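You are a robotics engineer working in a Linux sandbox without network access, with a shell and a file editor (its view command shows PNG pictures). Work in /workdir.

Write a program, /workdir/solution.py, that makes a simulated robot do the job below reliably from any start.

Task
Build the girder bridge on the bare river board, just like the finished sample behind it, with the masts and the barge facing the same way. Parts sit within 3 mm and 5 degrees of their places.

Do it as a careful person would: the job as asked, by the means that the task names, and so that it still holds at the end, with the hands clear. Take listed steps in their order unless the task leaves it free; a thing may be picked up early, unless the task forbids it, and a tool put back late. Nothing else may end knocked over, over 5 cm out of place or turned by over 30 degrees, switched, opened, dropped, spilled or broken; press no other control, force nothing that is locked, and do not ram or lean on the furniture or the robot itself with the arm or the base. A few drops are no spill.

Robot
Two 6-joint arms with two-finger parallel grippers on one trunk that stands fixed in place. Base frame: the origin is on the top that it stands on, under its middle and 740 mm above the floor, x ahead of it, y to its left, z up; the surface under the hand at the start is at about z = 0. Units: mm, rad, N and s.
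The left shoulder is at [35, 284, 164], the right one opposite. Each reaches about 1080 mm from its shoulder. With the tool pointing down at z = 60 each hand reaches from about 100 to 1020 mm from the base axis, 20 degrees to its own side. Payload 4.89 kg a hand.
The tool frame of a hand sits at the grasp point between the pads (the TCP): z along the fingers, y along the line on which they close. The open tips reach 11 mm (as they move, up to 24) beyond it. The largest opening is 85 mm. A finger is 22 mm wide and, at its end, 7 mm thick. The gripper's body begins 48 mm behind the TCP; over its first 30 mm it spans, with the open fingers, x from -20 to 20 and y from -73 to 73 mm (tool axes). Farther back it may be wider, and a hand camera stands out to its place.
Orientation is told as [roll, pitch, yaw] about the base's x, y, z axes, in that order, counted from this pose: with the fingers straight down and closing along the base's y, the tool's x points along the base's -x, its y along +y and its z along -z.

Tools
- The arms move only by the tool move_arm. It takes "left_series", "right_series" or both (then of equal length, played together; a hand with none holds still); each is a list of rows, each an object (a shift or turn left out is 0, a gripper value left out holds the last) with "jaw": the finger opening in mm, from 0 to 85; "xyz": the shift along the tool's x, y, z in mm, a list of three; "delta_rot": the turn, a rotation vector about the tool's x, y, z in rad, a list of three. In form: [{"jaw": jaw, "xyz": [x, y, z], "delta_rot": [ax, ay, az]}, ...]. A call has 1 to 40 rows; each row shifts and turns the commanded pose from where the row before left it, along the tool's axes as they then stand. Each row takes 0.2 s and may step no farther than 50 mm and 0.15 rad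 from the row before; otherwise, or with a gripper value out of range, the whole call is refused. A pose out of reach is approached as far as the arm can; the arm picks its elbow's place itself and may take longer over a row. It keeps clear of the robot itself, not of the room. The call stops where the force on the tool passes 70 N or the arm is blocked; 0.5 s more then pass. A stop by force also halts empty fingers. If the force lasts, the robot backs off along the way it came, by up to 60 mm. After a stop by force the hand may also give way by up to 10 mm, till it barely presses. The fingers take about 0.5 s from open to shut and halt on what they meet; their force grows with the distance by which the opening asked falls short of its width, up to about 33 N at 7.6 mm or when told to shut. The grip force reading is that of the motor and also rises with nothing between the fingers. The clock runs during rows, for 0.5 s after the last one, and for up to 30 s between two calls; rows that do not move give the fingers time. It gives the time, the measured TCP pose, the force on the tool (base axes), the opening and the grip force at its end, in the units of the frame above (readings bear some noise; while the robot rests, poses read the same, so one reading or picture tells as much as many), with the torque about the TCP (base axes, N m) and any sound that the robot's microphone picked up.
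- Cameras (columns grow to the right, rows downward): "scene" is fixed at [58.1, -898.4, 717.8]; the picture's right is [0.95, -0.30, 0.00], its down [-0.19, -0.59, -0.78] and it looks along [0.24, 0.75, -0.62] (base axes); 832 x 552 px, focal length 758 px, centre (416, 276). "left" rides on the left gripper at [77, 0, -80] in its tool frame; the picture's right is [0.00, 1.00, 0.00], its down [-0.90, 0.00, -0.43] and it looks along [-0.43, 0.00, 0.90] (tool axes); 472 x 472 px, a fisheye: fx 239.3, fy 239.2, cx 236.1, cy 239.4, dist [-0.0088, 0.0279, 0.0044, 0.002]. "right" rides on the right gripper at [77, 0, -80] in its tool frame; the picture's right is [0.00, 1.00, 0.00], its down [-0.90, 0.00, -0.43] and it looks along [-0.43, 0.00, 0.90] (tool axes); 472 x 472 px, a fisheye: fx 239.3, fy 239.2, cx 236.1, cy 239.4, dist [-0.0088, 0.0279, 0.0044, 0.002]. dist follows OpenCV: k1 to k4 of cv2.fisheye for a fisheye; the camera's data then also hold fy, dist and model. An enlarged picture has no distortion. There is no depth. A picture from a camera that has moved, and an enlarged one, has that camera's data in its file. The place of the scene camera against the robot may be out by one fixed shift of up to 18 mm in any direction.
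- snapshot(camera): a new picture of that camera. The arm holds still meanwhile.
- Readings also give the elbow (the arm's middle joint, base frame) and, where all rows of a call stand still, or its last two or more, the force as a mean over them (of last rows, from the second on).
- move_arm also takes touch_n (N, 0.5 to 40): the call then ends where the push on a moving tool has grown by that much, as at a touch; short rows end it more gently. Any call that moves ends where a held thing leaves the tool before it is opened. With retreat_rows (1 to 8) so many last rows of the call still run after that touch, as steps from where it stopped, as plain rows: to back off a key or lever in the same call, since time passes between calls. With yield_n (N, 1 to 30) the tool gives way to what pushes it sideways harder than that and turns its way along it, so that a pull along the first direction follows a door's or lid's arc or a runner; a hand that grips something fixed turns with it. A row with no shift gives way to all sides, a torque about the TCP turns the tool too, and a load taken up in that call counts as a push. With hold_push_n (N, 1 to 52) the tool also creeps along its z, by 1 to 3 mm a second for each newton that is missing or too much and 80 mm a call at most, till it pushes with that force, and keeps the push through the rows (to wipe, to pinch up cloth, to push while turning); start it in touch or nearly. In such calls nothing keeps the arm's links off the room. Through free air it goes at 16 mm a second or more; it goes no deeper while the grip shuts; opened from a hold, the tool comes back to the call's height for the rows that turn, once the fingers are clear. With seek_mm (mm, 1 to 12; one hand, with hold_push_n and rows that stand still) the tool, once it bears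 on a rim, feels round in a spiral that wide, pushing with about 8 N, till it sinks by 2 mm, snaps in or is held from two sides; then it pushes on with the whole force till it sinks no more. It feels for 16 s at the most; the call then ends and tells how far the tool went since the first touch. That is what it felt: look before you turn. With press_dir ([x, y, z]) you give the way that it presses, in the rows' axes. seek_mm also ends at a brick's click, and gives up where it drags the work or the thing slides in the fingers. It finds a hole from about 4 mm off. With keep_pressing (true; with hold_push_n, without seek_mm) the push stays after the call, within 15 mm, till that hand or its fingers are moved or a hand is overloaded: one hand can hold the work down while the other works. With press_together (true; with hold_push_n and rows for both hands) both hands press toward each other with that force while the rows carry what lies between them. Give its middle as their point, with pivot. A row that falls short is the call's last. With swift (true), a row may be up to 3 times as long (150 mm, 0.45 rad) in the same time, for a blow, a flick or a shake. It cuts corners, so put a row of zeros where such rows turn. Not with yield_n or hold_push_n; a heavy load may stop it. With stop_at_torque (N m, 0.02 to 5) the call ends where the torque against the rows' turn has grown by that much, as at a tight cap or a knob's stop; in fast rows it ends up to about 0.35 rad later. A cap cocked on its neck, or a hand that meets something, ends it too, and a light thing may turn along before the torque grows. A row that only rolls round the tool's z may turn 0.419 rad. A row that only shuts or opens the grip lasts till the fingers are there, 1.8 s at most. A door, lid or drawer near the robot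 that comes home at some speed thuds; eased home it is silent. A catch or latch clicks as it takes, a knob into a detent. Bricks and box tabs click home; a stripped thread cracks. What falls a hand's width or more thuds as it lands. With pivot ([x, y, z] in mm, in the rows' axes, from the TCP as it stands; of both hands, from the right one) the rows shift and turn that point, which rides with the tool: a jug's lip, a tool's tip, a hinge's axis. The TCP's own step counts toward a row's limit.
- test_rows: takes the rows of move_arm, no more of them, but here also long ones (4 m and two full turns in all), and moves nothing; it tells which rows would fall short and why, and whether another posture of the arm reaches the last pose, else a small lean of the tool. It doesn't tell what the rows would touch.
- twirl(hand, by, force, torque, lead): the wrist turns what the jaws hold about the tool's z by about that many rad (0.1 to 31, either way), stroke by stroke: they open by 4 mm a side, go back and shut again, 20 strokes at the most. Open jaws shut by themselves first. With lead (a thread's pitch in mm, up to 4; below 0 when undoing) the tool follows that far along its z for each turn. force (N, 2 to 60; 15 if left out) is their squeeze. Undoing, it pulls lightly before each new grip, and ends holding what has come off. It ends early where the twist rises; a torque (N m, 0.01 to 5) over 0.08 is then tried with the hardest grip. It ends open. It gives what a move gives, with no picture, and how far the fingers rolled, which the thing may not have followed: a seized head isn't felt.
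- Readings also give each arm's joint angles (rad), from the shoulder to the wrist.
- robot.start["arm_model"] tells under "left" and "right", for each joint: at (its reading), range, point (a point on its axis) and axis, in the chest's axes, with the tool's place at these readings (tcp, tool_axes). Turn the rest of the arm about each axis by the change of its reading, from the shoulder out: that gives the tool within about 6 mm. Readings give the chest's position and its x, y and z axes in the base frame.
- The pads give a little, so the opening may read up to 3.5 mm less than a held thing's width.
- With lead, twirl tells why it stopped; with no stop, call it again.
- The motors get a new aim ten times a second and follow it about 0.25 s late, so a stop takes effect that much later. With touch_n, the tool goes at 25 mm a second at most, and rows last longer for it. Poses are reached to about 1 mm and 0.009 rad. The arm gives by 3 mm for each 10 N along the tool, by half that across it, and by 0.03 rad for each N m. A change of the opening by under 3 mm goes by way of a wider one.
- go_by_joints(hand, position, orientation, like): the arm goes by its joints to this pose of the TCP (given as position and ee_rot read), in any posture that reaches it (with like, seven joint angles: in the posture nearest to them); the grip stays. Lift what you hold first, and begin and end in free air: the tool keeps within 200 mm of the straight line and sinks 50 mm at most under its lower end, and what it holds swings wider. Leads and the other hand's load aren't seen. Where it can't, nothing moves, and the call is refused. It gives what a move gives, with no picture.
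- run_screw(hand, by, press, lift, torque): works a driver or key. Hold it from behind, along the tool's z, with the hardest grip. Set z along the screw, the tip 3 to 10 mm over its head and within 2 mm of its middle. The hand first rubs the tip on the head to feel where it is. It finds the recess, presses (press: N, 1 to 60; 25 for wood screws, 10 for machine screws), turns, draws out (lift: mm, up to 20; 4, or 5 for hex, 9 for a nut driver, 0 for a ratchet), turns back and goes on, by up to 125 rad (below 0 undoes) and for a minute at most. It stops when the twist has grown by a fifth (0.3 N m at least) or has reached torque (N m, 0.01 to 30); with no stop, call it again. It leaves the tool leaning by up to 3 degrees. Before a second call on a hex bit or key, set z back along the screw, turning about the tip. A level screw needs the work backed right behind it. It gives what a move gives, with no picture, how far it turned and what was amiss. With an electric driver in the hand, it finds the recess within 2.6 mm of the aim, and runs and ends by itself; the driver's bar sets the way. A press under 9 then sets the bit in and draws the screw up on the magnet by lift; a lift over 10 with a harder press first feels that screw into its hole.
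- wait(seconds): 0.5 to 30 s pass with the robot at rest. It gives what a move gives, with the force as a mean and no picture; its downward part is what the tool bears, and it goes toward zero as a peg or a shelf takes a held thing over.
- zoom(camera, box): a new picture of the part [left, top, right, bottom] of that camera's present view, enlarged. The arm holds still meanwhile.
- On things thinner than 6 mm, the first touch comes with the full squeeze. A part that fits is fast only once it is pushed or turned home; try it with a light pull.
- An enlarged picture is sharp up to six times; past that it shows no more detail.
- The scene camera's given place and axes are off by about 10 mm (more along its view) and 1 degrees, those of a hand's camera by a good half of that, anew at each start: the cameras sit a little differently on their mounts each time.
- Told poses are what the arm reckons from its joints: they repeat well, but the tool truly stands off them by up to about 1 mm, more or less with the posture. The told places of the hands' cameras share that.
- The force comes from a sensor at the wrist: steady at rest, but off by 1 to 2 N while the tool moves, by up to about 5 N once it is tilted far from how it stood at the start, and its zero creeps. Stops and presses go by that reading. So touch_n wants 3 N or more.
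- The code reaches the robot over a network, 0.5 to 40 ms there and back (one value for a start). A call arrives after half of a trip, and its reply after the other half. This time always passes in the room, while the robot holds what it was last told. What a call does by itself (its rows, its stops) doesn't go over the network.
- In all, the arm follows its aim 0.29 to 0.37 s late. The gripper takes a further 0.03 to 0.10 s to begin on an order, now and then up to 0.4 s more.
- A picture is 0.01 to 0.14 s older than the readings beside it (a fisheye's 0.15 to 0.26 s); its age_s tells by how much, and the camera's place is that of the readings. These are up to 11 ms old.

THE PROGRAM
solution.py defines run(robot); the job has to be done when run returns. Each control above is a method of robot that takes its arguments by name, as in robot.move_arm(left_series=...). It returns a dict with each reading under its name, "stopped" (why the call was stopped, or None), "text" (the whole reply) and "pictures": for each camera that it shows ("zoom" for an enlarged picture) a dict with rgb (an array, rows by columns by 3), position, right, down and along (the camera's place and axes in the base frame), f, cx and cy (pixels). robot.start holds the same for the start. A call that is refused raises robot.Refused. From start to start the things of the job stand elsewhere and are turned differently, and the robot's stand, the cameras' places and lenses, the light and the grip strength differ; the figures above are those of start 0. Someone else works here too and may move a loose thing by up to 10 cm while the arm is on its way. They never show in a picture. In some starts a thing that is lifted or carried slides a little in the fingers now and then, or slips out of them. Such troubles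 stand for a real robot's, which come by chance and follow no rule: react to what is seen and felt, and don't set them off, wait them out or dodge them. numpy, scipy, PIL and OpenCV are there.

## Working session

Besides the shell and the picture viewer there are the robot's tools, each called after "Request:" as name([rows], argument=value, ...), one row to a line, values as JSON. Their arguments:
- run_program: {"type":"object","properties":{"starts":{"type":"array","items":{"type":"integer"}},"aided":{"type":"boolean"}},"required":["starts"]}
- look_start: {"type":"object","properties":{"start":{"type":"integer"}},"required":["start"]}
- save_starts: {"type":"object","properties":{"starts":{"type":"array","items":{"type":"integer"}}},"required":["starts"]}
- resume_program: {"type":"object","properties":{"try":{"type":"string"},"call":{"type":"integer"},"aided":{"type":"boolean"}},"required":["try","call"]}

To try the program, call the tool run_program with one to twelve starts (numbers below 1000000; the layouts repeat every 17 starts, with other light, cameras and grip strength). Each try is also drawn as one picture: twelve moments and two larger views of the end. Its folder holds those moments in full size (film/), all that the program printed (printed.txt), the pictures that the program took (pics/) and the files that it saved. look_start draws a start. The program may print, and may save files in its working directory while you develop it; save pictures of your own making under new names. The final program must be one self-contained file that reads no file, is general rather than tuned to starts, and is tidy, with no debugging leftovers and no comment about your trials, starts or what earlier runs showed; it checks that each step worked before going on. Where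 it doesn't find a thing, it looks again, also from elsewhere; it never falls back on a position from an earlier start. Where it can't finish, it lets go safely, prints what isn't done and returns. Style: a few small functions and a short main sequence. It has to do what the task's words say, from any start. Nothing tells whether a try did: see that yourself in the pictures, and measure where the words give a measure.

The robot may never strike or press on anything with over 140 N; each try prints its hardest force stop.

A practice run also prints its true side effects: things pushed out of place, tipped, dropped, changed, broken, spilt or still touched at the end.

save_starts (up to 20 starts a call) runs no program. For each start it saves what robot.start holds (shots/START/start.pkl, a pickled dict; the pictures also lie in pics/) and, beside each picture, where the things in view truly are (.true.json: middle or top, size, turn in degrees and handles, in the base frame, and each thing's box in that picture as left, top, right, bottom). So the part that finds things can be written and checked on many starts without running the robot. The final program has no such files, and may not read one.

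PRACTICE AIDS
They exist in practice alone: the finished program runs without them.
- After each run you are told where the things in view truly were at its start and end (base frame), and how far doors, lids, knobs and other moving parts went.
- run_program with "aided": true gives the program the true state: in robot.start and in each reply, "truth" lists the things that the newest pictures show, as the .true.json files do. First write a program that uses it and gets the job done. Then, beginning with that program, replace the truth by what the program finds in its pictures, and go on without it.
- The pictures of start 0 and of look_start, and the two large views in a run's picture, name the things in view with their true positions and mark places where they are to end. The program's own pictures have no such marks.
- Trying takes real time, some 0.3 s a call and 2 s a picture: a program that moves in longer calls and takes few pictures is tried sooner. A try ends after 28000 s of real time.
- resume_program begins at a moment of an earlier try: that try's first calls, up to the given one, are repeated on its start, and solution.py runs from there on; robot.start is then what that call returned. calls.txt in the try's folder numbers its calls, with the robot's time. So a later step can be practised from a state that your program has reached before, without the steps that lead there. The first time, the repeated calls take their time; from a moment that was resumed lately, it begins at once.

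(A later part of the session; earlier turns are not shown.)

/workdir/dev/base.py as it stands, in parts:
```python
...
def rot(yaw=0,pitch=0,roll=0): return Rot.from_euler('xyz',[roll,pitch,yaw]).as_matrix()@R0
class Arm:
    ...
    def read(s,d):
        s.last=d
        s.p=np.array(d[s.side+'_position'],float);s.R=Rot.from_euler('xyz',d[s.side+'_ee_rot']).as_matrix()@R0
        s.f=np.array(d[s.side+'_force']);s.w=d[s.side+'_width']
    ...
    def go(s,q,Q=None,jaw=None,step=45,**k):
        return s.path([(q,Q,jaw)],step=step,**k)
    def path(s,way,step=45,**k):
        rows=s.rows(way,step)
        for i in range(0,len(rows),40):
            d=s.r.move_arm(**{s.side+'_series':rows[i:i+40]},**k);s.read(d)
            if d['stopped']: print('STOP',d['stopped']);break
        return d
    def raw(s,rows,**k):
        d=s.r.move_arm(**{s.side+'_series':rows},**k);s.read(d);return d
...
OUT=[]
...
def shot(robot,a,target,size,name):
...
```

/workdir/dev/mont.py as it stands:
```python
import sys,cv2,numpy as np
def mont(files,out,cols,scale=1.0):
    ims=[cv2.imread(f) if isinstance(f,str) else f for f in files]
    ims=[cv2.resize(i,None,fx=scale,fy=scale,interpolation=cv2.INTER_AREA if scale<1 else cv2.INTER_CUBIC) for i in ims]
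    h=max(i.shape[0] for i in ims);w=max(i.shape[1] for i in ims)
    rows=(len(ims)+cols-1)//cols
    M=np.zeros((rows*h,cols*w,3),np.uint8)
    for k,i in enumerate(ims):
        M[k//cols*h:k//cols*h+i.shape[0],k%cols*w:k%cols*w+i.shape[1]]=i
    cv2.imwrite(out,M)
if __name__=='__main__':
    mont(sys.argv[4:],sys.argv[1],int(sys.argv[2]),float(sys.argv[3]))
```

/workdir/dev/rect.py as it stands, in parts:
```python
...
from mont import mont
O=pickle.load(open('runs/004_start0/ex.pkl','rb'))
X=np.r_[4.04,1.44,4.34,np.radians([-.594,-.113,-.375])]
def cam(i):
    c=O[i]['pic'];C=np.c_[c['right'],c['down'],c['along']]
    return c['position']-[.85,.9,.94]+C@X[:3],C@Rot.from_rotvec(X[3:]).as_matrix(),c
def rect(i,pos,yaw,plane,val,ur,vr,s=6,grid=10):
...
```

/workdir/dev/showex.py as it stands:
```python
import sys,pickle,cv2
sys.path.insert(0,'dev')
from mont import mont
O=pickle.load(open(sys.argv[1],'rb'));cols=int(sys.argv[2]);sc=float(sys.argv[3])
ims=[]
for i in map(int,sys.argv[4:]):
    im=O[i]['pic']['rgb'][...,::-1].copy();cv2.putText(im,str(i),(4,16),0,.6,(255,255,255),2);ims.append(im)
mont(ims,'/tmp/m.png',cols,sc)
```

View /tmp/m.png

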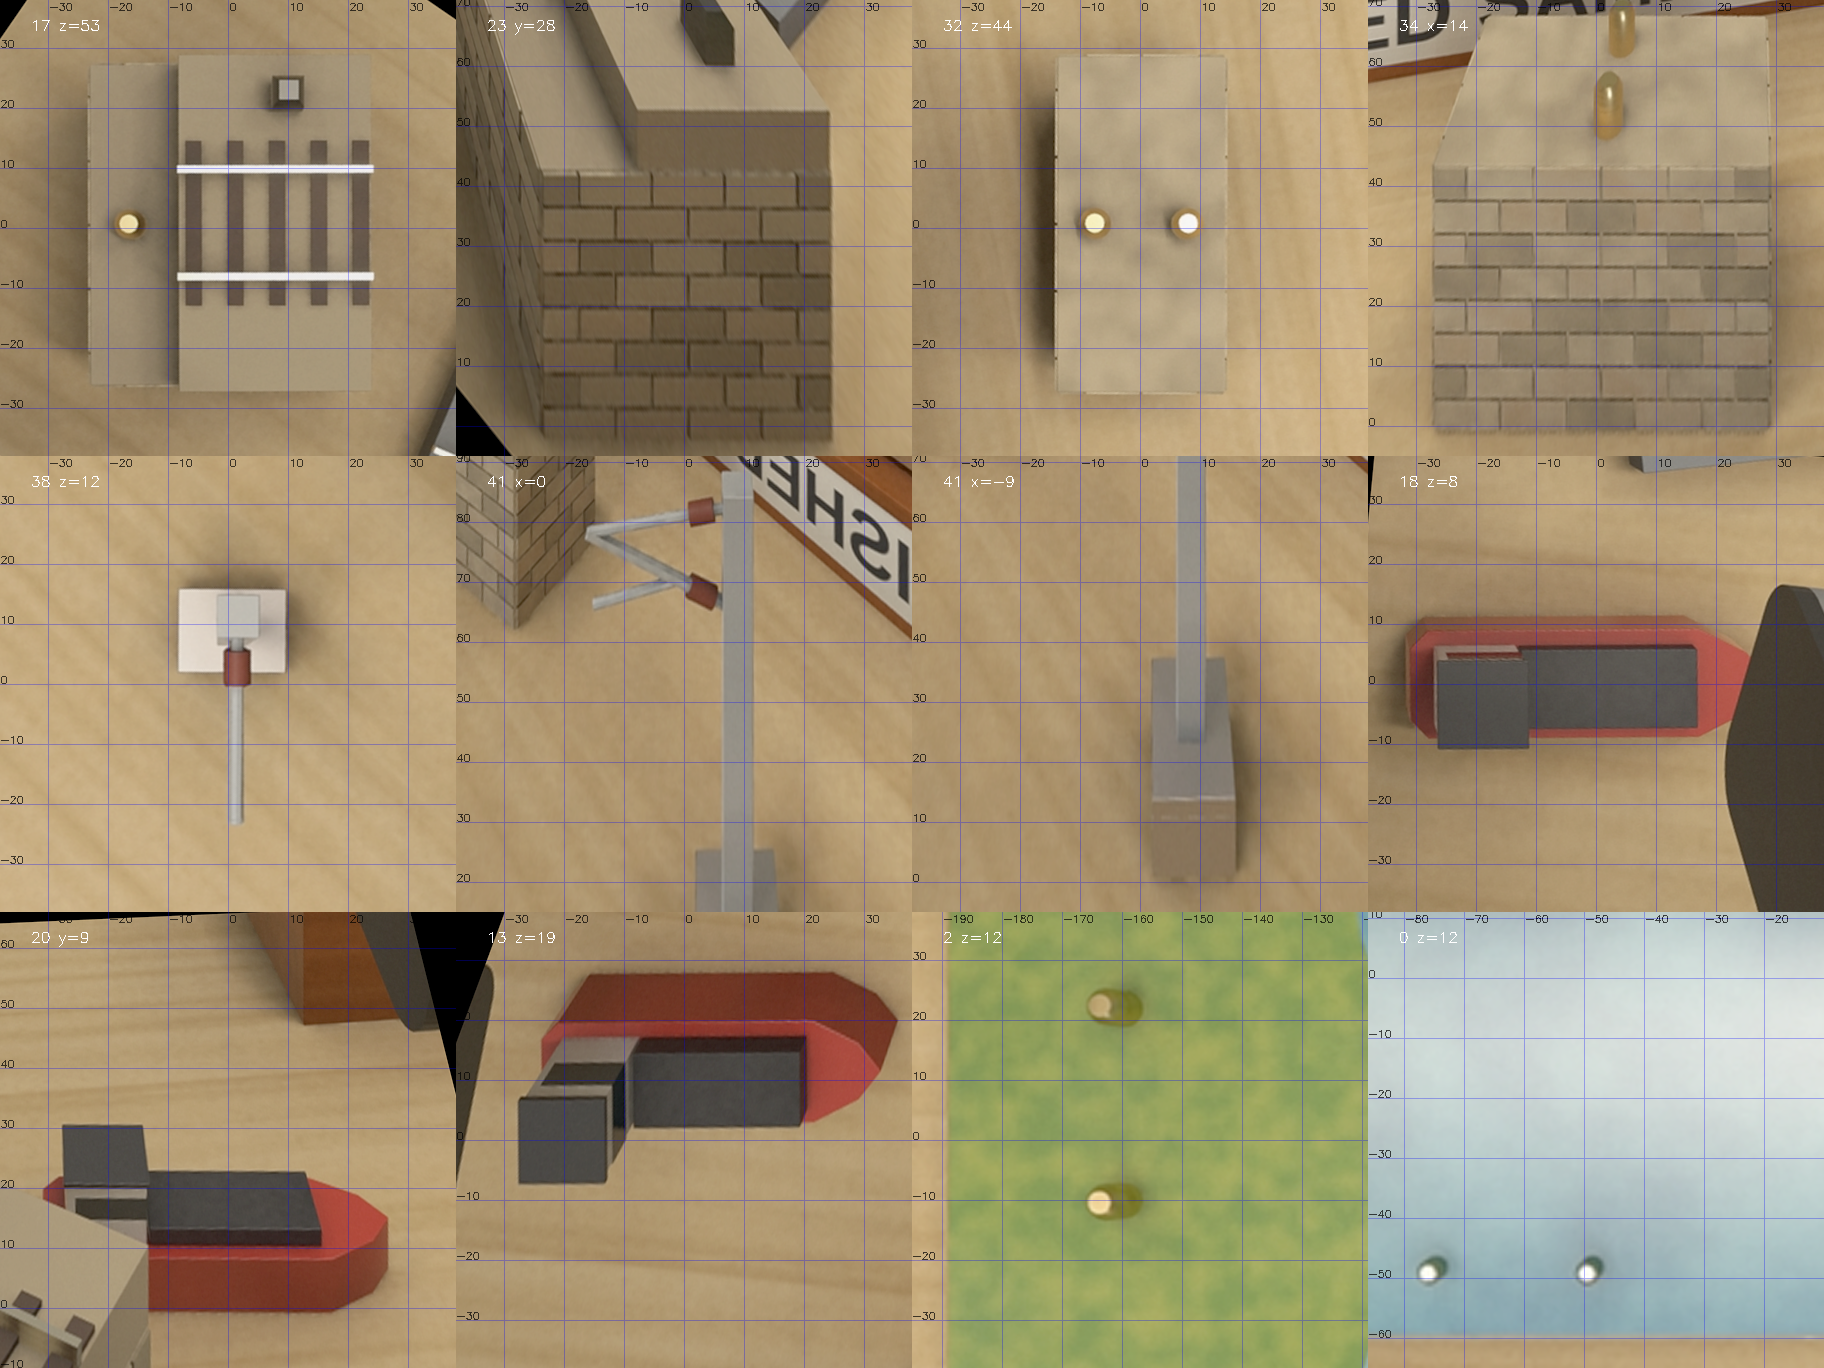

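```bash
cd /workdir; mkdir -p src; cat > src/p1_geom.py <<'E'
"""Builds the girder bridge on the river board, guided by the hand cameras.

Every part is known as a set of convex solids.  Parts are found by colour, then measured by
fitting the edges of their models to enlarged pictures: on the table, in the hand and in place.
Units are mm, rad and N; poses are 4 x 4 matrices in the robot's base frame.
"""
import itertools
from dataclasses import dataclass, field

import cv2
import numpy as np
from scipy import ndimage
from scipy.spatial import ConvexHull
from scipy.spatial.transform import Rotation


# ---------------------------------------------------------------- poses

def pose(x=0.0, y=0.0, z=0.0, yaw=0.0, pitch=0.0, roll=0.0):
    T = np.eye(4)
    T[:3, :3] = Rotation.from_euler("xyz", [roll, pitch, yaw]).as_matrix()
    T[:3, 3] = x, y, z
    return T


def twist(step):
    """The pose for a shift and a rotation vector."""
    T = pose(*step[:3])
    T[:3, :3] = Rotation.from_rotvec(step[3:]).as_matrix()
    return T


def untwist(T):
    return np.r_[T[:3, 3], Rotation.from_matrix(T[:3, :3]).as_rotvec()]


def apply(T, points):
    return np.asarray(points) @ T[:3, :3].T + T[:3, 3]


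def unit(v):
    return v / np.maximum(np.linalg.norm(v, axis=-1, keepdims=True), 1e-9)


def yaw_of(T):
    return np.arctan2(-T[0, 1], T[1, 1])


def gap(A, B):
    """Distance and angle between two poses."""
    step = untwist(inv(A) @ B)
    return np.linalg.norm(step[:3]), np.linalg.norm(step[3:])


inv = np.linalg.inv


# ---------------------------------------------------------------- shapes

def box(xs, ys, zs, paint):
    return np.array(list(itertools.product(xs, ys, zs)), float), paint


def prism(outline, zs, paint):
    return np.array([(x, y, z) for x, y in outline for z in zs], float), paint


def plate(outline, ys, paint):
    """An upright prism, its outline given in x and z."""
    return np.array([(x, y, z) for x, z in outline for y in ys], float), paint


def strut(a, b, width):
    """The outline of a strip from a to b."""
    side = unit(np.array([a[1] - b[1], b[0] - a[0]], float)) * width / 2
    return [np.add(end, sign * side) for end in (a, b) for sign in (-1, 1)]


def ring(x, y, z, radius, sides=12):
    turns = (np.arange(sides) + 0.5) * 2 * np.pi / sides
    return [(x + radius * np.cos(a), y + radius * np.sin(a), z) for a in turns]


def peg(x, y, z, radius, height, sides=12, paint="metal"):
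    tapered = [(0, radius), (height - 2.5, radius), (height, 0.6 * radius)]
    return np.array([p for up, r in tapered for p in ring(x, y, z + up, r, sides)]), paint


def hole(x, y, z, radius):
    return np.array(ring(x, y, z - 0.1, radius) + ring(x, y, z + 0.02, radius)), "dark"


def rod(a, b, radius, paint):
    """A round bar in the plane x = 0, its ends given in y and z."""
    side = unit(np.array([0, a[1] - b[1], b[0] - a[0]], float))
    return np.array([np.r_[0, end] + [u, 0, 0] + v * side
                     for end in (a, b) for u, v, _ in ring(0, 0, 0, radius)]), paint


class Shape:
    """Convex solids, with their edges cut into short pieces."""

    def __init__(self, solids, piece=6.0):
        self.solids = solids
        self.paints = np.array([paint for _, paint in solids])
        corners = np.vstack([points for points, _ in solids])
        self.low, self.high = corners.min(0), corners.max(0)
        self.middle = (self.low + self.high) / 2
        self.centres = np.array([(p.min(0) + p.max(0)) / 2 for p, _ in solids])
        self.radii = np.array([np.linalg.norm(np.ptp(p, axis=0)) / 2 for p, _ in solids])
        self.planes = np.tile([0, 0, 0, -1.0], (len(solids), 26, 1))
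        pieces = []
        for k, (points, _) in enumerate(solids):
            hull = ConvexHull(points)
            faces = np.unique(hull.equations.round(5), axis=0)
            self.planes[k, :len(faces)] = faces
            for i, j in zip(*np.nonzero(hull.neighbors > np.arange(hull.nsimplex)[:, None])):
                n, m = hull.equations[[i, hull.neighbors[i, j]], :3]
                if n @ m < 0.9999:
                    a, b = points[np.delete(hull.simplices[i], j)]
                    count = int(np.ceil(np.linalg.norm(b - a) / piece))
                    pieces += [(a + (b - a) * (c + 0.5) / count, (b - a) / count, n, m)
                               for c in range(count)]
        self.mids, self.spans, self.left, self.right = np.array(pieces).transpose(1, 0, 2)

    def cast(self, T, eye, rays):
        """Where unit rays from the eye first meet the shape at T: range, normal and paint."""
        eye, rays = apply(inv(T), eye), rays @ T[:3, :3]
        towards = self.centres - eye
        along = rays @ towards.T
        ray, solid = np.nonzero((towards ** 2).sum(1) - along ** 2 < self.radii ** 2)
        slope = np.einsum("ijk,ik->ij", self.planes[solid, :, :3], rays[ray])
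        height = (self.planes[:, :, :3] @ eye + self.planes[:, :, 3])[solid]
        cross = -height / np.where(abs(slope) < 1e-9, 1e-9, slope)
        entries = np.where(slope < -1e-9, cross, 0)
        near, face = entries.max(1), entries.argmax(1)
        hits = np.flatnonzero((near > 0) & (near < np.where(slope >= -1e-9, cross, 1e9).min(1)))
        hits = hits[np.argsort(-near[hits])]
        reach, normal = np.full(len(rays), 1e6), np.zeros((len(rays), 3))
        paint = np.full(len(rays), "", "U8")
        reach[ray[hits]] = near[hits]
        normal[ray[hits]] = self.planes[solid[hits], face[hits], :3] @ T[:3, :3].T
        paint[ray[hits]] = self.paints[solid[hits]]
        return reach, normal, paint


E
cat > dev/pmodels.py <<'E'
# parametric models for measuring
def pm(d): return (-d,d)
def ppeg(x,y,z,r,h,t,rt,sides=12,paint='metal'):
    return np.array([p for up,rr in [(0,r),(h-t,r),(h,rt)] for p in ring(x,y,z+up,rr,sides)]),paint
def track(x0,x1,z,ties,p):
    return [box((x-p['tw'],x+p['tw']),pm(p['tl']),(z,z+p['th']),'brown') for x in ties]+[box((x0,x1),(y-p['rw'],y+p['rw']),(z+p['th'],z+p['rh']),'metal') for y in pm(p['ry'])]
TR=dict(tw=1.4,tl=13.5,th=1.0,rw=.65,ry=8.7,rh=3.)
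def m_board(p):
    return [box(pm(p['L']),pm(p['W']),(0,p['H']),'river')]+[ppeg(x,p['py']+s*p['pd'],p['H'],p['r'],p['h'],p['t'],p['rt']) for x in(-p['px'],0,p['px']) for s in(-1,1)]+[ppeg(x,p['by'],p['H'],p['br'],p['bh'],p['t'],p['brt']) for x in(p['b1'],p['b2'])]
def m_abut(p):
    return [box(pm(p['L']),pm(p['W']),(0,p['H']),'stone'),box((p['sx'],p['L2']),pm(p['W2']),(p['H'],p['H2']),'stone2'),ppeg(p['px'],0,p['H'],p['r'],p['h'],p['t'],p['rt']),
      ppeg(p['mx'],p['my'],p['H2'],p['mr'],p['mh'],p['mt'],p['mrt'],4,'dark')]+track(p['sx'],p['L2'],p['H2'],[p['t0']+p['td']*i for i in range(5)],p)
def m_pier(p):
    return [box(pm(p['L']),pm(p['W']),(0,p['H']),'stone')]+[ppeg(x,0,p['H'],p['r'],p['h'],p['t'],p['rt']) for x in pm(p['px'])]
def m_deck(p):
    return [box(pm(p['L']),pm(p['W']),(0,p['H']),'grey')]+[ppeg(x,y,p['H'],p['r'],p['h'],p['t'],p['rt']) for x in pm(p['px']) for y in pm(p['py'])]+[hole(x,0,p['H'],p['hr']) for x in pm(p['hx'])]+track(-p['L2'],p['L2'],p['H'],[s*(p['t0']+p['td']*i) for i in range(9) for s in(-1,1)],p)
def m_brace(p):
    S=[box(pm(p['L']),(s*p['Wi'],s*p['W']),(0,p['H']),'green') for s in(-1,1)]+[box((s*p['Li'],s*p['L']),pm(p['Wi']),(p['e0'],p['e1']),'green') for s in(-1,1)]
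    S+=[prism(strut((-p['dx'],-s*p['dy']),(p['dx'],s*p['dy']),p['dw']),(p['d0'],p['d1']),'green') for s in(-1,1)]
    return S+[hole(x,y,p['H'],p['hr']) for x in pm(p['hx']) for y in pm(p['hy'])]
def m_girder(p):
    S=[box(pm(p['L']),pm(p['W']),(0,p['B']),'green'),box(pm(p['L2']),(p['wy'],-p['W']),(0,p['wz']),'brown'),box(pm(p['T']),pm(p['TW']),(p['T0'],p['H']),'green')]
    S+=[plate(strut((0,p['B']-1),(0,p['T0']+1),p['vw']),pm(p['vy']),'green')]
    for s in(-1,1):
        S+=[plate(strut((s*p['e0'],4),(s*p['e1'],58),p['ew']),pm(p['ey']),'green'),plate(strut((s*p['vx'],p['B']-1),(s*p['vx'],p['T0']+1),p['vw']),pm(p['vy']),'green'),
            plate(strut((s*p['a0'],5),(s*p['a1'],58),p['dw']),pm(p['vy']),'green'),plate(strut((s*p['b0'],5),(s*p['b1'],58),p['dw']),pm(p['vy']),'green'),
            plate([(s*p['vx']+a*w,z) for a in(-1,1) for w,z in((p['g0'],p['B']),(p['g1'],p['gz']))],pm(p['gy']),'green'),
            plate([(s*p['vx']+a*w,z) for a in(-1,1) for w,z in((p['u0'],p['T0']),(p['u1'],p['uz']))],pm(p['gy']),'green'),
            ppeg(s*p['px'],0,p['H'],p['r'],p['h'],p['t'],p['rt']),hole(s*p['hx'],0,p['B'],p['hr'])]
    return S
def m_mast(p):
    return [box(pm(p['L']),pm(p['W']),(0,p['B']),'grey'),box(pm(p['px']),pm(p['py']),(p['B'],p['H']),'grey'),rod((0,p['a0']),(p['ay'],p['a1']),p['r'],'grey'),rod((0,p['b0']),(p['ay'],p['a1']),p['r'],'grey'),
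      rod((p['c0'],p['c1']),(p['c2'],p['c3']),p['r2'],'grey')]+[rod((p['i0'],z+(p['a1']-z)*p['i0']/p['ay']),(p['i1'],z+(p['a1']-z)*p['i1']/p['ay']),p['ri'],'red') for z in(p['a0'],p['b0'])]
def m_barge(p):
    return [prism([(p['bow'],0)]+[(x,s*y) for s in(-1,1) for x,y in((p['x0'],p['y0']),(p['x1'],p['W']),(p['x2'],p['W']),(p['x3'],p['y3']))],(0,p['H']),'red'),
      box((p['c1'],p['h1']),pm(p['hw']),(p['H'],p['hz']),'dark'),box((p['c0'],p['c1']),pm(p['cw']),(p['H'],p['cz']),'grey'),box((p['r0'],p['r1']),pm(p['rw']),(p['cz'],p['rz']),'dark')]
PM=dict(board=(m_board,dict(L=190,W=60,H=12,px=160,py=6,pd=16,r=3,h=8,t=2.5,rt=1.8,by=-48,br=2,bh=6,brt=1.2,b1=-74,b2=-48)),
abut=(m_abut,dict(L=24,W=28,H=44,sx=-8,L2=24,W2=28,H2=54,px=-16.5,r=2.5,h=8,t=2.5,rt=1.5,mx=10,my=21,mr=3.7,mh=8,mt=2.5,mrt=2.3,t0=-5.5,td=7,**TR)),
pier=(m_pier,dict(L=14,W=28,H=44,px=7.5,r=2.5,h=8,t=2.5,rt=1.5)),
deck=(m_deck,dict(L=75,W=29,H=10,px=45,py=24.5,r=2.1,h=7,t=2.5,rt=1.3,hx=68,hr=2.9,L2=75,t0=2.5,td=7,**TR)),
brace=(m_brace,dict(L=44,W=29,Wi=20,H=9,Li=39,e0=0,e1=9,dx=39,dy=21,dw=2.6,d0=4,d1=8,hx=38,hy=24.5,hr=2.5)),
girder=(m_girder,dict(L=73,W=4.5,B=7,L2=72,wy=-15.5,wz=2,T=49.5,TW=3.5,T0=57,H=62,vw=2.4,vy=2,e0=71,e1=46,ew=5,ey=3.5,vx=23,a0=0,a1=22.5,b0=23,b1=46,dw=2.4,g0=8,g1=5,gz=14,gy=2.5,u0=7,u1=5,uz=51,px=38,r=2.1,h=7,t=2.5,rt=1.3,hx=45,hr=2.5)),
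mast=(m_mast,dict(L=9,W=7,B=13,px=2.5,py=2.5,H=86,a0=82.5,ay=-25,a1=78,b0=66,r=.9,c0=-11,c1=70.5,c2=-24,c3=66,r2=.8,i0=-4,i1=-8.5,ri=2)),
barge=(m_barge,dict(bow=29.5,x0=-29.5,y0=6,x1=-26.5,W=9,x2=18,x3=26,y3=5,H=9,c1=-12,h1=17,hw=6.5,hz=11,c0=-25,cw=6.3,cz=18,r0=-25.5,r1=-11.5,rw=7,rz=19)))
E
cat > src/p3_fit.py <<'E'
# ---------------------------------------------------------------- measuring by edges

@dataclass
class View:
    """A picture without distortion; T is the camera's pose, hand is what blocks its sight."""
    rgb: np.ndarray
    T: np.ndarray
    f: float
    centre: np.ndarray
    hand: list

    def project(self, points):
        local = apply(inv(self.T), points)
        return self.centre + self.f * local[..., :2] / np.maximum(local[..., 2:], 1.0)

    def holds(self, pixels, margin=0):
        return ((pixels >= margin) & (pixels < np.array(self.rgb.shape[1::-1]) - 1 - margin)).all(-1)

    def sample(self, image, pixels):
        pixels = pixels.astype(np.float32)
        return cv2.remap(image, pixels[..., 0], pixels[..., 1], cv2.INTER_LINEAR,
                         borderMode=cv2.BORDER_REPLICATE)


def cast_all(bodies, eye, rays):
    """The nearest hit of each ray among several (shape, pose) pairs."""
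    reach, normal, paint = map(np.array, zip(*[shape.cast(T, eye, rays) for shape, T in bodies]))
    first = reach.argmin(0), np.arange(len(rays))
    return reach[first], normal[first], paint[first]


def visible_edges(shape, T, view, others):
    """Indices of the edge pieces of a shape that should show in a view."""
    eye = view.T[:3, 3]
    sight = unit(shape.mids - apply(inv(T), eye))
    left, right = (shape.left * sight).sum(1) < 0, (shape.right * sight).sum(1) < 0
    sharp = (shape.left * shape.right).sum(1) < 0.8
    keep = np.flatnonzero(((left != right) | (left & sharp))
                          & view.holds(view.project(apply(T, shape.mids)), 4))
    to_edge = apply(T, shape.mids[keep]) - eye
    aside = 0.15 * unit(np.cross(to_edge, shape.spans[keep] @ T[:3, :3].T))
    rays = unit(np.vstack([to_edge + aside, to_edge - aside]))
    reach, normal, paint = [a.reshape(2, len(keep), *a.shape[1:])
                            for a in cast_all([(shape, T), *others, *view.hand], eye, rays)]
    distinct = ((paint[0] != paint[1]) | ((normal[0] * normal[1]).sum(1) < 0.9)
                | (abs(reach[0] - reach[1]) > 3))
    return keep[distinct & (abs(reach.min(0) - np.linalg.norm(to_edge, axis=1)) < 1.2)]


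def edge_peaks(view, mids, spans, reach):
    """Colour steps across each edge piece, up to reach pixels off: offsets and strengths."""
    middle = view.project(mids)
    run = view.project(mids + spans / 2) - view.project(mids - spans / 2)
    across = unit(run[:, ::-1] * [1, -1])
    offsets = np.arange(-reach - 2, reach + 3)
    image = view.rgb.astype(np.float32)
    line = middle[:, None] + offsets[:, None] * across[:, None]
    colours = np.mean([view.sample(image, line + t * run[:, None])
                       for t in np.linspace(-0.42, 0.42, 9)], 0)
    step = ndimage.gaussian_filter1d(colours, 0.9, axis=1, order=1)
    level = ndimage.gaussian_filter1d(colours, 3.0, axis=1) + 12
    step /= level
    light = step.mean(2, keepdims=True)
    size = np.sqrt(light[..., 0] ** 2 + 6 * ((step - light) ** 2).sum(2))
    before, here, after = size[:, 1:-3], size[:, 2:-2], size[:, 3:-1]
    peak = (here > before) & (here >= after)
    where = offsets[2:-2] + np.where(peak, (after - before) / 2, 0) / (
        abs(2 * here - before - after) + 1e-9)
    return across, where, np.where(peak, here ** 2 / (here ** 2 + 0.025 ** 2), 0)


def pixel_slopes(view, points, across, frame):
    """How far points move across their edges, in pixels, for a twist given in a frame."""
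    local = apply(inv(view.T), points)
    push = np.c_[across, -(across * local[:, :2]).sum(1) / local[:, 2]] * view.f / local[:, 2:]
    push = push @ view.T[:3, :3].T @ frame[:3, :3]
    return np.c_[push, np.cross(apply(inv(frame), points), push)]


E
cat > dev/dims.py <<'E'
import sys,pickle
sys.path.insert(0,'dev')
from mont import mont
exec(open('src/p1_geom.py').read());exec(open('src/p3_fit.py').read());exec(open('dev/pmodels.py').read())
np.set_printoptions(suppress=True,precision=2,linewidth=200)
O=pickle.load(open('runs/004_start0/ex.pkl','rb'))
X=np.r_[4.04,1.44,4.34,np.radians([-.594,-.113,-.375])]
FING=Shape([box(pm(13),(s*41,s*75),(-50,13),'hand') for s in(-1,1)],100)
def view(o):
    c=o['pic'];T=np.eye(4);T[:3,:3]=Rotation.from_matrix(np.c_[c['right'],c['down'],c['along']]).as_matrix();T[:3,3]=c['position']-[.85,.9,.94]
    H=np.eye(4);H[:3,:3]=o['R'];H[:3,3]=o['p']
    v=View(c['rgb'],T@twist(X),c['f'],np.array([c['cx'],c['cy']])+CO,[(FING,H)]);v.key=tuple(o['p']);return v
CO=float(sys.argv[1])
V=[view(o) for o in O]
d=np.radians
OBJ=dict(board=pose(279,-50,.2,d(-90)),abut=pose(416,-344,.2,d(125)),pier=pose(489,-89,.2,d(169)),deck=pose(404,-213,.2,d(-78)),brace=pose(523,-478,.2,d(129)),
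 girder=pose(316,-384,.2,d(84))@pose(0,5.5),mast=pose(469,11,.2,d(-46))@pose(0,9),barge=pose(484,-284,.2,d(96)))
P={k:dict(v[1]) for k,v in PM.items()}
keys=sorted({v.key for v in V});idx={};n=6
for k in keys: idx[k]=n;n+=6
for k in OBJ: idx[k]=n;n+=6+len(P[k])
prior=np.zeros(n);prior[:6]=[3]*3+[.01]*3
for k in keys: prior[idx[k]:idx[k]+6]=[.2]*3+[.0006]*3
for k in OBJ: prior[idx[k]:idx[k]+6+len(P[k])]=[3,3,.15,.0005,.0005,.03]+[1.]*len(P[k])
tot=np.zeros(n)
def pieces(solids,topo):
    return np.array([solids[k][0][a]*(1-t)+solids[k][0][b]*t for k,a,b,t in topo])
def topo(shape):
    out=[]
    for k,(points,_) in enumerate(shape.solids):
        hull=ConvexHull(points)
        for i,j in zip(*np.nonzero(hull.neighbors>np.arange(hull.nsimplex)[:,None])):
            a_,m=hull.equations[[i,hull.neighbors[i,j]],:3]
            if a_@m<.9999:
                a,b=np.delete(hull.simplices[i],j);c=int(np.ceil(np.linalg.norm(points[b]-points[a])/6));out+=[(k,a,b,(q+.5)/c) for q in range(c)]
    return out
for it,sig in enumerate([1.2,1,.8,.6,.5,.4,.3,.25,.2,.2,.15,.15]):
    H=np.diag(1/prior**2);g=-tot/prior**2
    SH={k:Shape(PM[k][0](P[k])) for k in OBJ};res={}
    for k in OBJ:
        S=SH[k];tp=topo(S);D=np.array([(pieces(PM[k][0]({**P[k],q:P[k][q]+.01}),tp)-S.mids)/.01 for q in P[k]]);T=OBJ[k]
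        for vi,v in enumerate(V):
            if not v.holds(v.project(apply(T,S.middle)),-60 if k!='board' else -400): continue
            e=visible_edges(S,T,v,[(SH[j],OBJ[j]) for j in OBJ if j!=k])
            if len(e)<5: continue
            M=apply(T,S.mids[e]);px=v.f/np.linalg.norm(M-v.T[:3,3],axis=1).mean();s=max(sig*px,.6)
            ac,wh,st=edge_peaks(v,M,S.spans[e]@T[:3,:3].T,int(3*s)+1)
            w=st*np.exp(-wh**2/2/s**2);r=(w*wh).sum(1)/(w.sum(1)+1e-9);w=w.sum(1)/(w.sum(1)+.3)
            w*=np.clip(np.linalg.norm(S.spans[e],axis=1)/5,.3,1)
            J=np.zeros((len(e),n));Jo=pixel_slopes(v,M,ac,T);Jc=-pixel_slopes(v,M,ac,v.T)
            J[:,:6]=Jc;J[:,idx[v.key]:idx[v.key]+6]=Jc;J[:,idx[k]:idx[k]+6]=Jo;J[:,idx[k]+6:idx[k]+6+len(D)]=np.einsum('qnk,nk->nq',D[:,e],Jo[:,:3])
            w=w/.7**2;H+=J.T@(J*w[:,None]);g+=J.T@(w*r);res.setdefault(k,[]).append((vi,len(e),round(float(np.mean(w*.49)),2),round(float(np.sqrt((w*r*r).sum()/w.sum())),2)))
    x=np.linalg.solve(H,g);tot+=x
    for v in V: v.T=v.T@twist(x[:6]+x[idx[v.key]:idx[v.key]+6])
    for k in OBJ:
        OBJ[k]=OBJ[k]@twist(x[idx[k]:idx[k]+6])
        for j,q in enumerate(P[k]): P[k][q]+=x[idx[k]+6+j]
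sd=np.sqrt(np.diag(np.linalg.inv(H)))
print('mount',(X+tot[:6])[:3],np.degrees((X+tot[:6])[3:]),sd[:3]);A=np.array([tot[idx[k]:idx[k]+6] for k in keys]);print('view rms',A[:,:3].std(0),A[:,3:].std(0)*1000)
for k in OBJ:
    print(k,OBJ[k][:3,3],np.degrees(yaw_of(OBJ[k])).round(2),'rms',np.mean([r[3] for r in res[k]]).round(2));print('   ',' '.join(f'{q}={P[k][q]:.2f}'+('?' if sd[idx[k]+6+j]>.15 else '') for j,q in enumerate(P[k])))
ims=[]
for vi in [2,3,11,19,23,34,13,24,26,27,30,41]:
    v=V[vi];im=cv2.resize(v.rgb[...,::-1],None,fx=2,fy=2,interpolation=cv2.INTER_CUBIC)
    for k in OBJ:
        S=SH[k];T=OBJ[k];e=visible_edges(S,T,v,[(SH[j],OBJ[j]) for j in OBJ if j!=k])
        for a,b in zip(v.project(apply(T,S.mids[e]-S.spans[e]*.3)),v.project(apply(T,S.mids[e]+S.spans[e]*.3))):
            cv2.line(im,tuple(((a*2+.5)*16).astype(int)),tuple(((b*2+.5)*16).astype(int)),(255,0,255),1,cv2.LINE_AA,4)
    ims.append(im)
mont(ims,'/tmp/m.png',4,.5)
E
time python3 dev/dims.py -0.5; python3 dev/dims.py 0 | head -2
```

```text
mount [4.1  1.32 3.89] [-0.6  -0.14 -0.46] [0.07 0.08 0.11]
view rms [0.08 0.13 0.11] [0.27 0.2  0.3 ]
board [278.89 -50.27   0.2 ] -90.0 rms 0.32
    L=189.89 W=59.58 H=11.60 px=160.12 py=5.99 pd=16.06 r=2.79 h=7.89? t=2.75? rt=2.04 by=-48.07 br=1.70 bh=5.83? brt=1.47 b1=-75.05 b2=-49.06
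abut [ 415.58 -344.49   -0.17] 125.25 rms 0.42
    L=24.17 W=28.26 H=44.23 sx=-7.77 L2=24.17 W2=27.93 H2=54.29 px=-16.36 r=2.44 h=8.10 t=1.36? rt=1.59 mx=10.19 my=21.00 mr=3.54 mh=7.99 mt=1.67? mrt=2.19 t0=-5.33 td=6.92 tw=1.43 tl=13.67 th=0.50 rw=0.68 ry=8.79 rh=2.65
pier [488.74 -89.7    0.2 ] 168.86 rms 0.42
    L=14.39 W=28.31 H=43.63 px=7.51 r=2.46 h=8.27 t=1.50? rt=1.60
deck [ 403.54 -212.92    0.35] -77.71 rms 0.28
    L=74.96 W=28.97 H=9.75 px=44.99 py=24.49 r=1.90 h=6.89 t=1.30? rt=1.27 hx=67.95 hr=2.77 L2=75.47 t0=2.51 td=6.93 tw=1.43 tl=13.61 th=0.36 rw=-0.02 ry=8.85 rh=1.43
brace [ 522.31 -478.71    0.38] 129.25 rms 0.22
    L=43.96 W=28.93 Wi=19.97 H=8.64 Li=38.96 e0=0.06 e1=8.62 dx=38.70? dy=21.49? dw=2.97 d0=4.65 d1=7.60 hx=37.99 hy=24.49 hr=2.51
girder [ 310.02 -384.09    0.35] 84.0 rms 0.29
    L=72.89 W=4.53 B=7.65 L2=70.59 wy=-15.97 wz=2.40 T=49.88 TW=3.48 T0=56.13 H=61.63 vw=2.42 vy=1.76 e0=71.32 e1=46.04 ew=5.26 ey=3.40 vx=23.01 a0=-0.13 a1=22.78 b0=22.60? b1=47.03 dw=2.84 g0=8.14 g1=5.12? gz=14.49? gy=2.30 u0=6.27? u1=3.82? uz=49.93? px=38.00 r=1.89 h=7.19 t=1.21? rt=1.23 hx=45.00 hr=2.19
mast [475.87  16.79   0.04] -46.37 rms 0.37
    L=8.97 W=7.02 B=12.77 px=2.49 py=2.48 H=85.95 a0=82.39 ay=-25.21 a1=78.04 b0=65.03 r=0.78 c0=-10.99 c1=69.74? c2=-24.04 c3=66.07 r2=0.66 i0=-3.89 i1=-8.06 ri=1.57
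barge [ 483.75 -285.17    0.18] 96.58 rms 0.38
    bow=30.26? x0=-29.63? y0=5.92 x1=-26.64? W=8.98 x2=18.31? x3=26.35? y3=4.98 H=8.81 c1=-12.11? h1=17.26? hw=6.42 hz=11.62 c0=-25.63? cw=6.47 cz=19.12 r0=-26.17? r1=-11.63? rw=7.18 rz=19.21
mount [4.22 1.55 3.78] [-0.6  -0.12 -0.46] [0.07 0.08 0.11]
view rms [0.1  0.11 0.1 ] [0.24 0.23 0.29]
real	0m8.670s
user	0m16.400s
sys	0m0.259s
```

View /tmp/m.png

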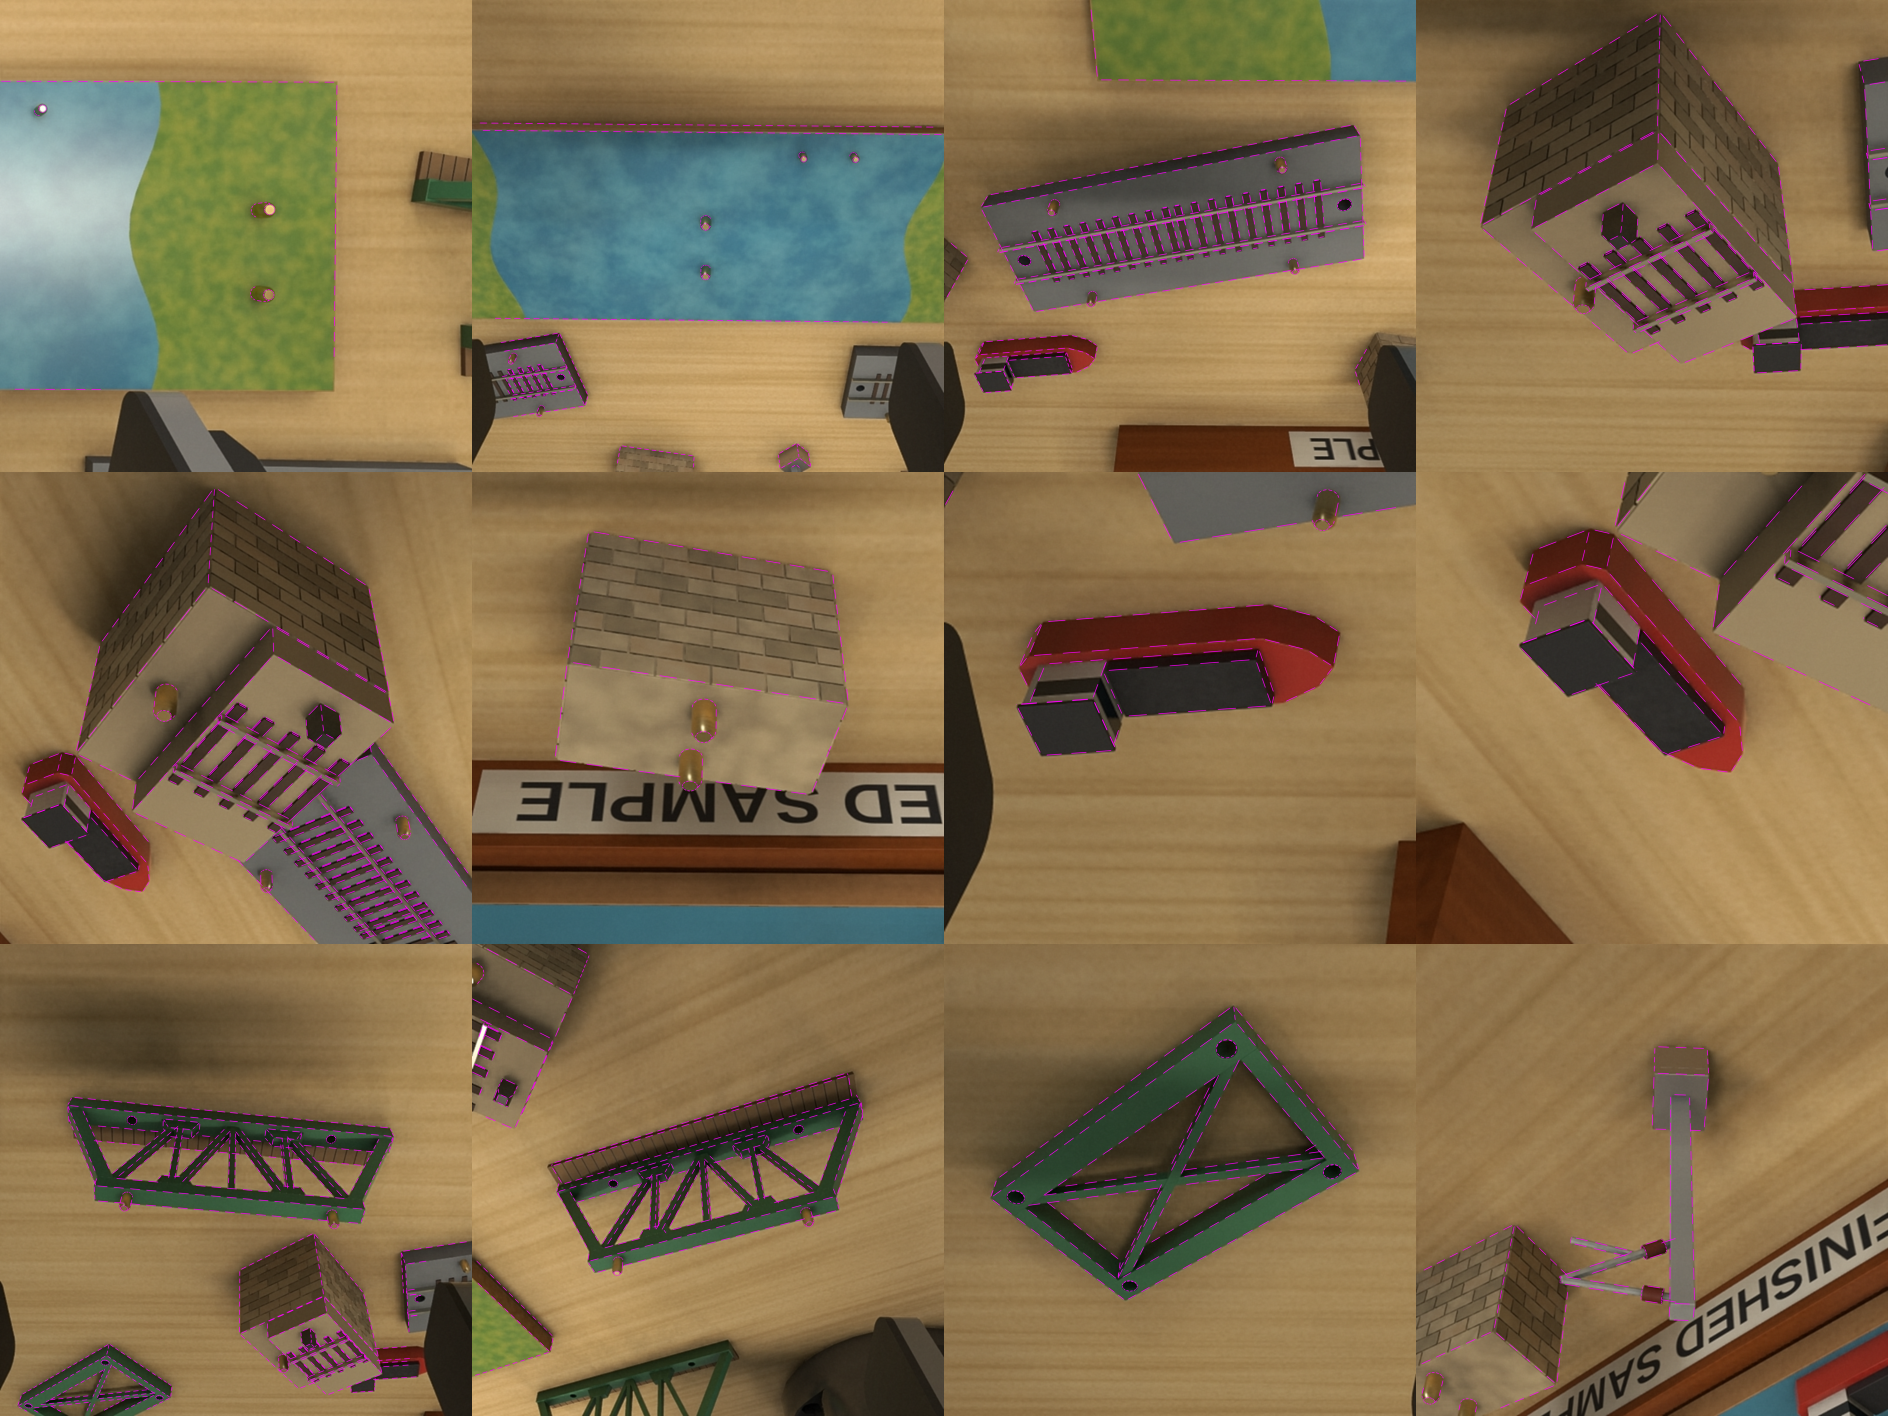

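```bash
cd /workdir; cat dev/base.py > solution.py; cat >> solution.py <<'E'
def run(robot):
    L=Arm(robot,'left');R=Arm(robot,'right')
    D=np.radians
    # left camera looks level along -y at the right hand
    def aim(target,dist,el):
        Q=rot(yaw=D(-90),pitch=-(np.pi/2-el)+0.443)
        along=Q@np.array([-0.4287,0,0.9034]);c=np.array(target)-dist*along
        L.go(c-Q@np.array([77,0,-80.]),Q)
    H=np.array([400,-150,330.])
    R.go(H,rot(D(-90)))
    aim(H+[0,0,40],380,D(5))
    for w in (85,58,28,6):
        R.raw([{'jaw':w}]*4);L.read(robot.wait(seconds=.6));print(R.p,R.w)
        shot(robot,L,H+[0,0,60],240,'grip');OUT[-1]['other']=(R.p,R.R,R.w)
        shot(robot,R,H,190,'own')
    R.go(H,rot(0));L.read(robot.wait(seconds=.6))
    shot(robot,L,H+[-20,0,80],280,'side');OUT[-1]['other']=(R.p,R.R,R.w)
    shot(robot,L,H+[-60,0,180],520,'arm');OUT[-1]['other']=(R.p,R.R,R.w)
    # fetch the barge
    y=D(96.58-180);P=np.array([483.75,-285.17,0])
    R.go(P+[0,0,200],rot(y),jaw=30);R.go(P+[0,0,50]);d=R.go(P+[0,0,26.5],touch_n=8);print(d['text'][:900])
    d=R.raw([{'jaw':0}]);print(d['text'])
    R.go(P+[0,0,200]);R.go(H+[0,0,100],rot(0,roll=D(60)));L.read(robot.wait(seconds=.6));R.read(L.last)
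    shot(robot,R,R.p+R.R@[0,0,20],100,'held')
    aim(R.p+R.R@[0,0,25],220,D(0));L.read(robot.wait(seconds=.6))
    shot(robot,L,R.p+R.R@[0,0,25],90,'under');OUT[-1]['other']=(R.p,R.R,R.w)
    L.go([450,250,400],rot())
    R.go(P+[0,0,200],rot(y));R.go(P+[0,0,40]);d=R.go(P+[0,0,22],touch_n=6);print(d['text'])
    R.raw([{'jaw':30}]);R.go(P+[0,0,250])
    print(robot.test_rows(right_series=[{'xyz':[0,-400,0]},{'xyz':[0,0,200]},{'delta_rot':[0,0,3]}]))
    print(robot.test_rows(right_series=[{'xyz':[0,0,-50]}]))
    pickle.dump(OUT,open('ex.pkl','wb'))
E
```

```text
(no output)
```

Request:
run_program(starts=[0])

```text
start 0: the program ran to its end; ended at 50 s after 41 calls; force stops 0; side effects: none; picture: runs/005_start0/film.png
truly, at the start (base frame, mm): stone pier middle [489.0, -89.0, 26.0], turned 169.0 degrees; red barge middle [484.0, -284.0, 10.0], turned 96.0 degrees; stone abutment middle [416.0, -344.0, 31.0], turned 125.0 degrees; track deck middle [404.0, -213.0, 9.0], turned -78.0 degrees; green top brace middle [523.0, -478.0, 5.0], turned 129.0 degrees; catenary mast middle [469.0, 11.0, 43.0], turned -46.0 degrees; green side girder middle [159.0, -267.0, 35.0], turned -91.0 degrees; green side girder middle [316.0, -384.0, 35.0], turned 84.0 degrees; stone abutment middle [388.0, 296.0, 31.0], turned -8.0 degrees; track deck middle [398.0, 122.0, 9.0], turned -91.0 degrees; green top brace middle [96.0, 121.0, 5.0], turned -37.0 degrees; catenary mast middle [504.0, 101.0, 43.0], turned 1.0 degrees; green side girder middle [267.0, 251.0, 35.0], turned -99.0 degrees; green side girder middle [322.0, 271.0, 35.0], turned 91.0 degrees; river board middle [279.0, -50.0, 10.0], turned -90.0 degrees; black headlamp middle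 [406.0, 477.0, 10.0], turned 160.0 degrees
truly, at the end (base frame, mm): stone pier middle [489.0, -89.0, 26.0], turned 169.0 degrees; red barge middle [483.0, -284.0, 10.0], turned 97.0 degrees; stone abutment middle [416.0, -344.0, 31.0], turned 125.0 degrees; track deck middle [404.0, -213.0, 9.0], turned -78.0 degrees; green top brace middle [523.0, -478.0, 5.0], turned 129.0 degrees; catenary mast middle [469.0, 11.0, 43.0], turned -46.0 degrees; green side girder middle [159.0, -267.0, 35.0], turned -91.0 degrees; green side girder middle [316.0, -384.0, 35.0], turned 84.0 degrees; stone abutment middle [388.0, 296.0, 31.0], turned -8.0 degrees; track deck middle [398.0, 122.0, 9.0], turned -91.0 degrees; green top brace middle [96.0, 121.0, 5.0], turned -37.0 degrees; catenary mast middle [504.0, 101.0, 43.0], turned 1.0 degrees; green side girder middle [267.0, 251.0, 35.0], turned -99.0 degrees; green side girder middle [322.0, 271.0, 35.0], turned 91.0 degrees; river board middle [279.0, -50.0, 10.0], turned -90.0 degrees
e: [1.7, -1.8, -1.8]
left_mean force: [1.91, -1.89, -1.72]
left_torque: [-0.08, 0.13, -0.28]
left_width: 85.2
left_gripper_force: 0.0
left_joint angles: [-0.133, -0.401, 0.0, 1.929, 1.314, 0.541, -1.82]
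left_elbow: [-104.0, 391.2, 555.0]
right_position: [483.7, -285.3, 26.9]
right_ee_rot: [-0.003, -0.002, -1.459]
right_force: [-0.3, 0.2, -0.1]
right_mean force: [-0.25, 0.11, 0.02]
right_torque: [-0.06, -0.02, 0.03]
right_width: 18.0
right_gripper_force: 32.8
right_joint angles: [0.003, 0.204, 0.0, 2.283, 2.482, 1.573, 1.463]
right_elbow: [146.0, -413.1, 580.0]
right joints allow a turn about the tool's z of: [1.571, -4.363]
chest position: [0.1, 0.1, 163.9]
chest axes: [[1.0, 0.0, 0.0], [0.0, 1.0, 0.0], [0.0, 0.0, 1.0]]
5 held [139, 192, 328, 381] [ 400.1 -150.6  430.9]  {'f': 495.4, 'cx': 243.0, 'cy': 111.0, 'rgb': (472, 472, 3)}
6 under [190, 190, 287, 287] [399.4 -14.6 453.2]  {'f': 1129.9, 'cx': 223.8, 'cy': 240.3, 'rgb': (472, 472, 3)}
STOP stopped in row 1 (right hand): the force on the tool changed by as much as was asked; the commanded pose now lies on the row's line, as far along as the tool got
time_s: 46.8
left_position: [449.0, 250.1, 400.9]
left_ee_rot: [0.004, -0.004, 0.007]
left_force: [0.1, 0.1, -0.2]
left_torque: [-0.01, 0.01, 0.02]
left_width: 85.2
left_gripper_force: 0.0
left_joint angles: [0.093, -0.201, 0.0, 1.613, 1.415, 1.574, 0.099]
left_elbow: [-24.8, 421.0, 581.1]
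right_position: [483.4, -285.1, 30.3]
right_ee_rot: [0.0, 0.0, -1.452]
right_force: [-0.3, -0.1, 0.0]
right_torque: [0.01, -0.06, 0.02]
right_width: 18.0
right_gripper_force: 32.8
right_joint angles: [0.002, 0.195, 0.0, 2.283, 2.478, 1.571, 1.454]
right_elbow: [142.1, -412.8, 581.1]
right joints allow a turn about the tool's z of: [1.571, -4.363]
chest position: [0.1, 0.1, 163.9]
chest axes: [[1.0, 0.0, 0.0], [0.0, 1.0, 0.0], [0.0, 0.0, 1.0]]
stopped in row 1 (right hand): the force on the tool changed by as much as was asked; the commanded pose now lies on the row's line, as far along as the tool got
{'stopped': None, 'text': "right hand would fall short: row 1, 2, 3 (row 1: the arm would meet the robot's body; short by 96.0 mm and 0.0 rad; no clear posture reaches the last pose from here)", 'right hand would fall short': "row 1, 2, 3 (row 1: the arm would meet the robot's body; short by 96.0 mm and 0.0 rad; no clear posture reaches the last pose from here)", 'pictures': {}}
{'stopped': None, 'text': 'every row is in reach', 'every row is in reach': '', 'pictures': {}}
```

```bash
cd /workdir; grep -n "refused\|STOP" runs/005_start0/printed.txt; cat runs/005_start0/calls.txt | tail -14; python3 dev/showex.py runs/005_start0/ex.pkl 4 1 0 1 2 3 4 5 6
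```

```text
3:refused own [28, 108, 438, 518] 518 is not a number from 0 to 472
6:refused own [28, 108, 439, 519] 519 is not a number from 0 to 472
9:refused own [28, 108, 439, 519] 519 is not a number from 0 to 472
12:refused own [28, 108, 439, 519] 519 is not a number from 0 to 472
14:refused arm [43, 168, 354, 479] 479 is not a number from 0 to 472
59:STOP stopped in row 1 (right hand): the force on the tool changed by as much as was asked; the commanded pose now lies on the row's line, as far along as the tool got
23 33.6 s move_arm
24 34.8 s wait
25 34.8 s zoom
26 36.2 s move_arm
27 37.3 s wait
28 37.3 s zoom
29 40.8 s move_arm
30 44.0 s move_arm
31 45.5 s move_arm
32 46.8 s move_arm
33 47.8 s move_arm
34 49.5 s move_arm
35 49.5 s test_rows
36 49.5 s test_rows
```

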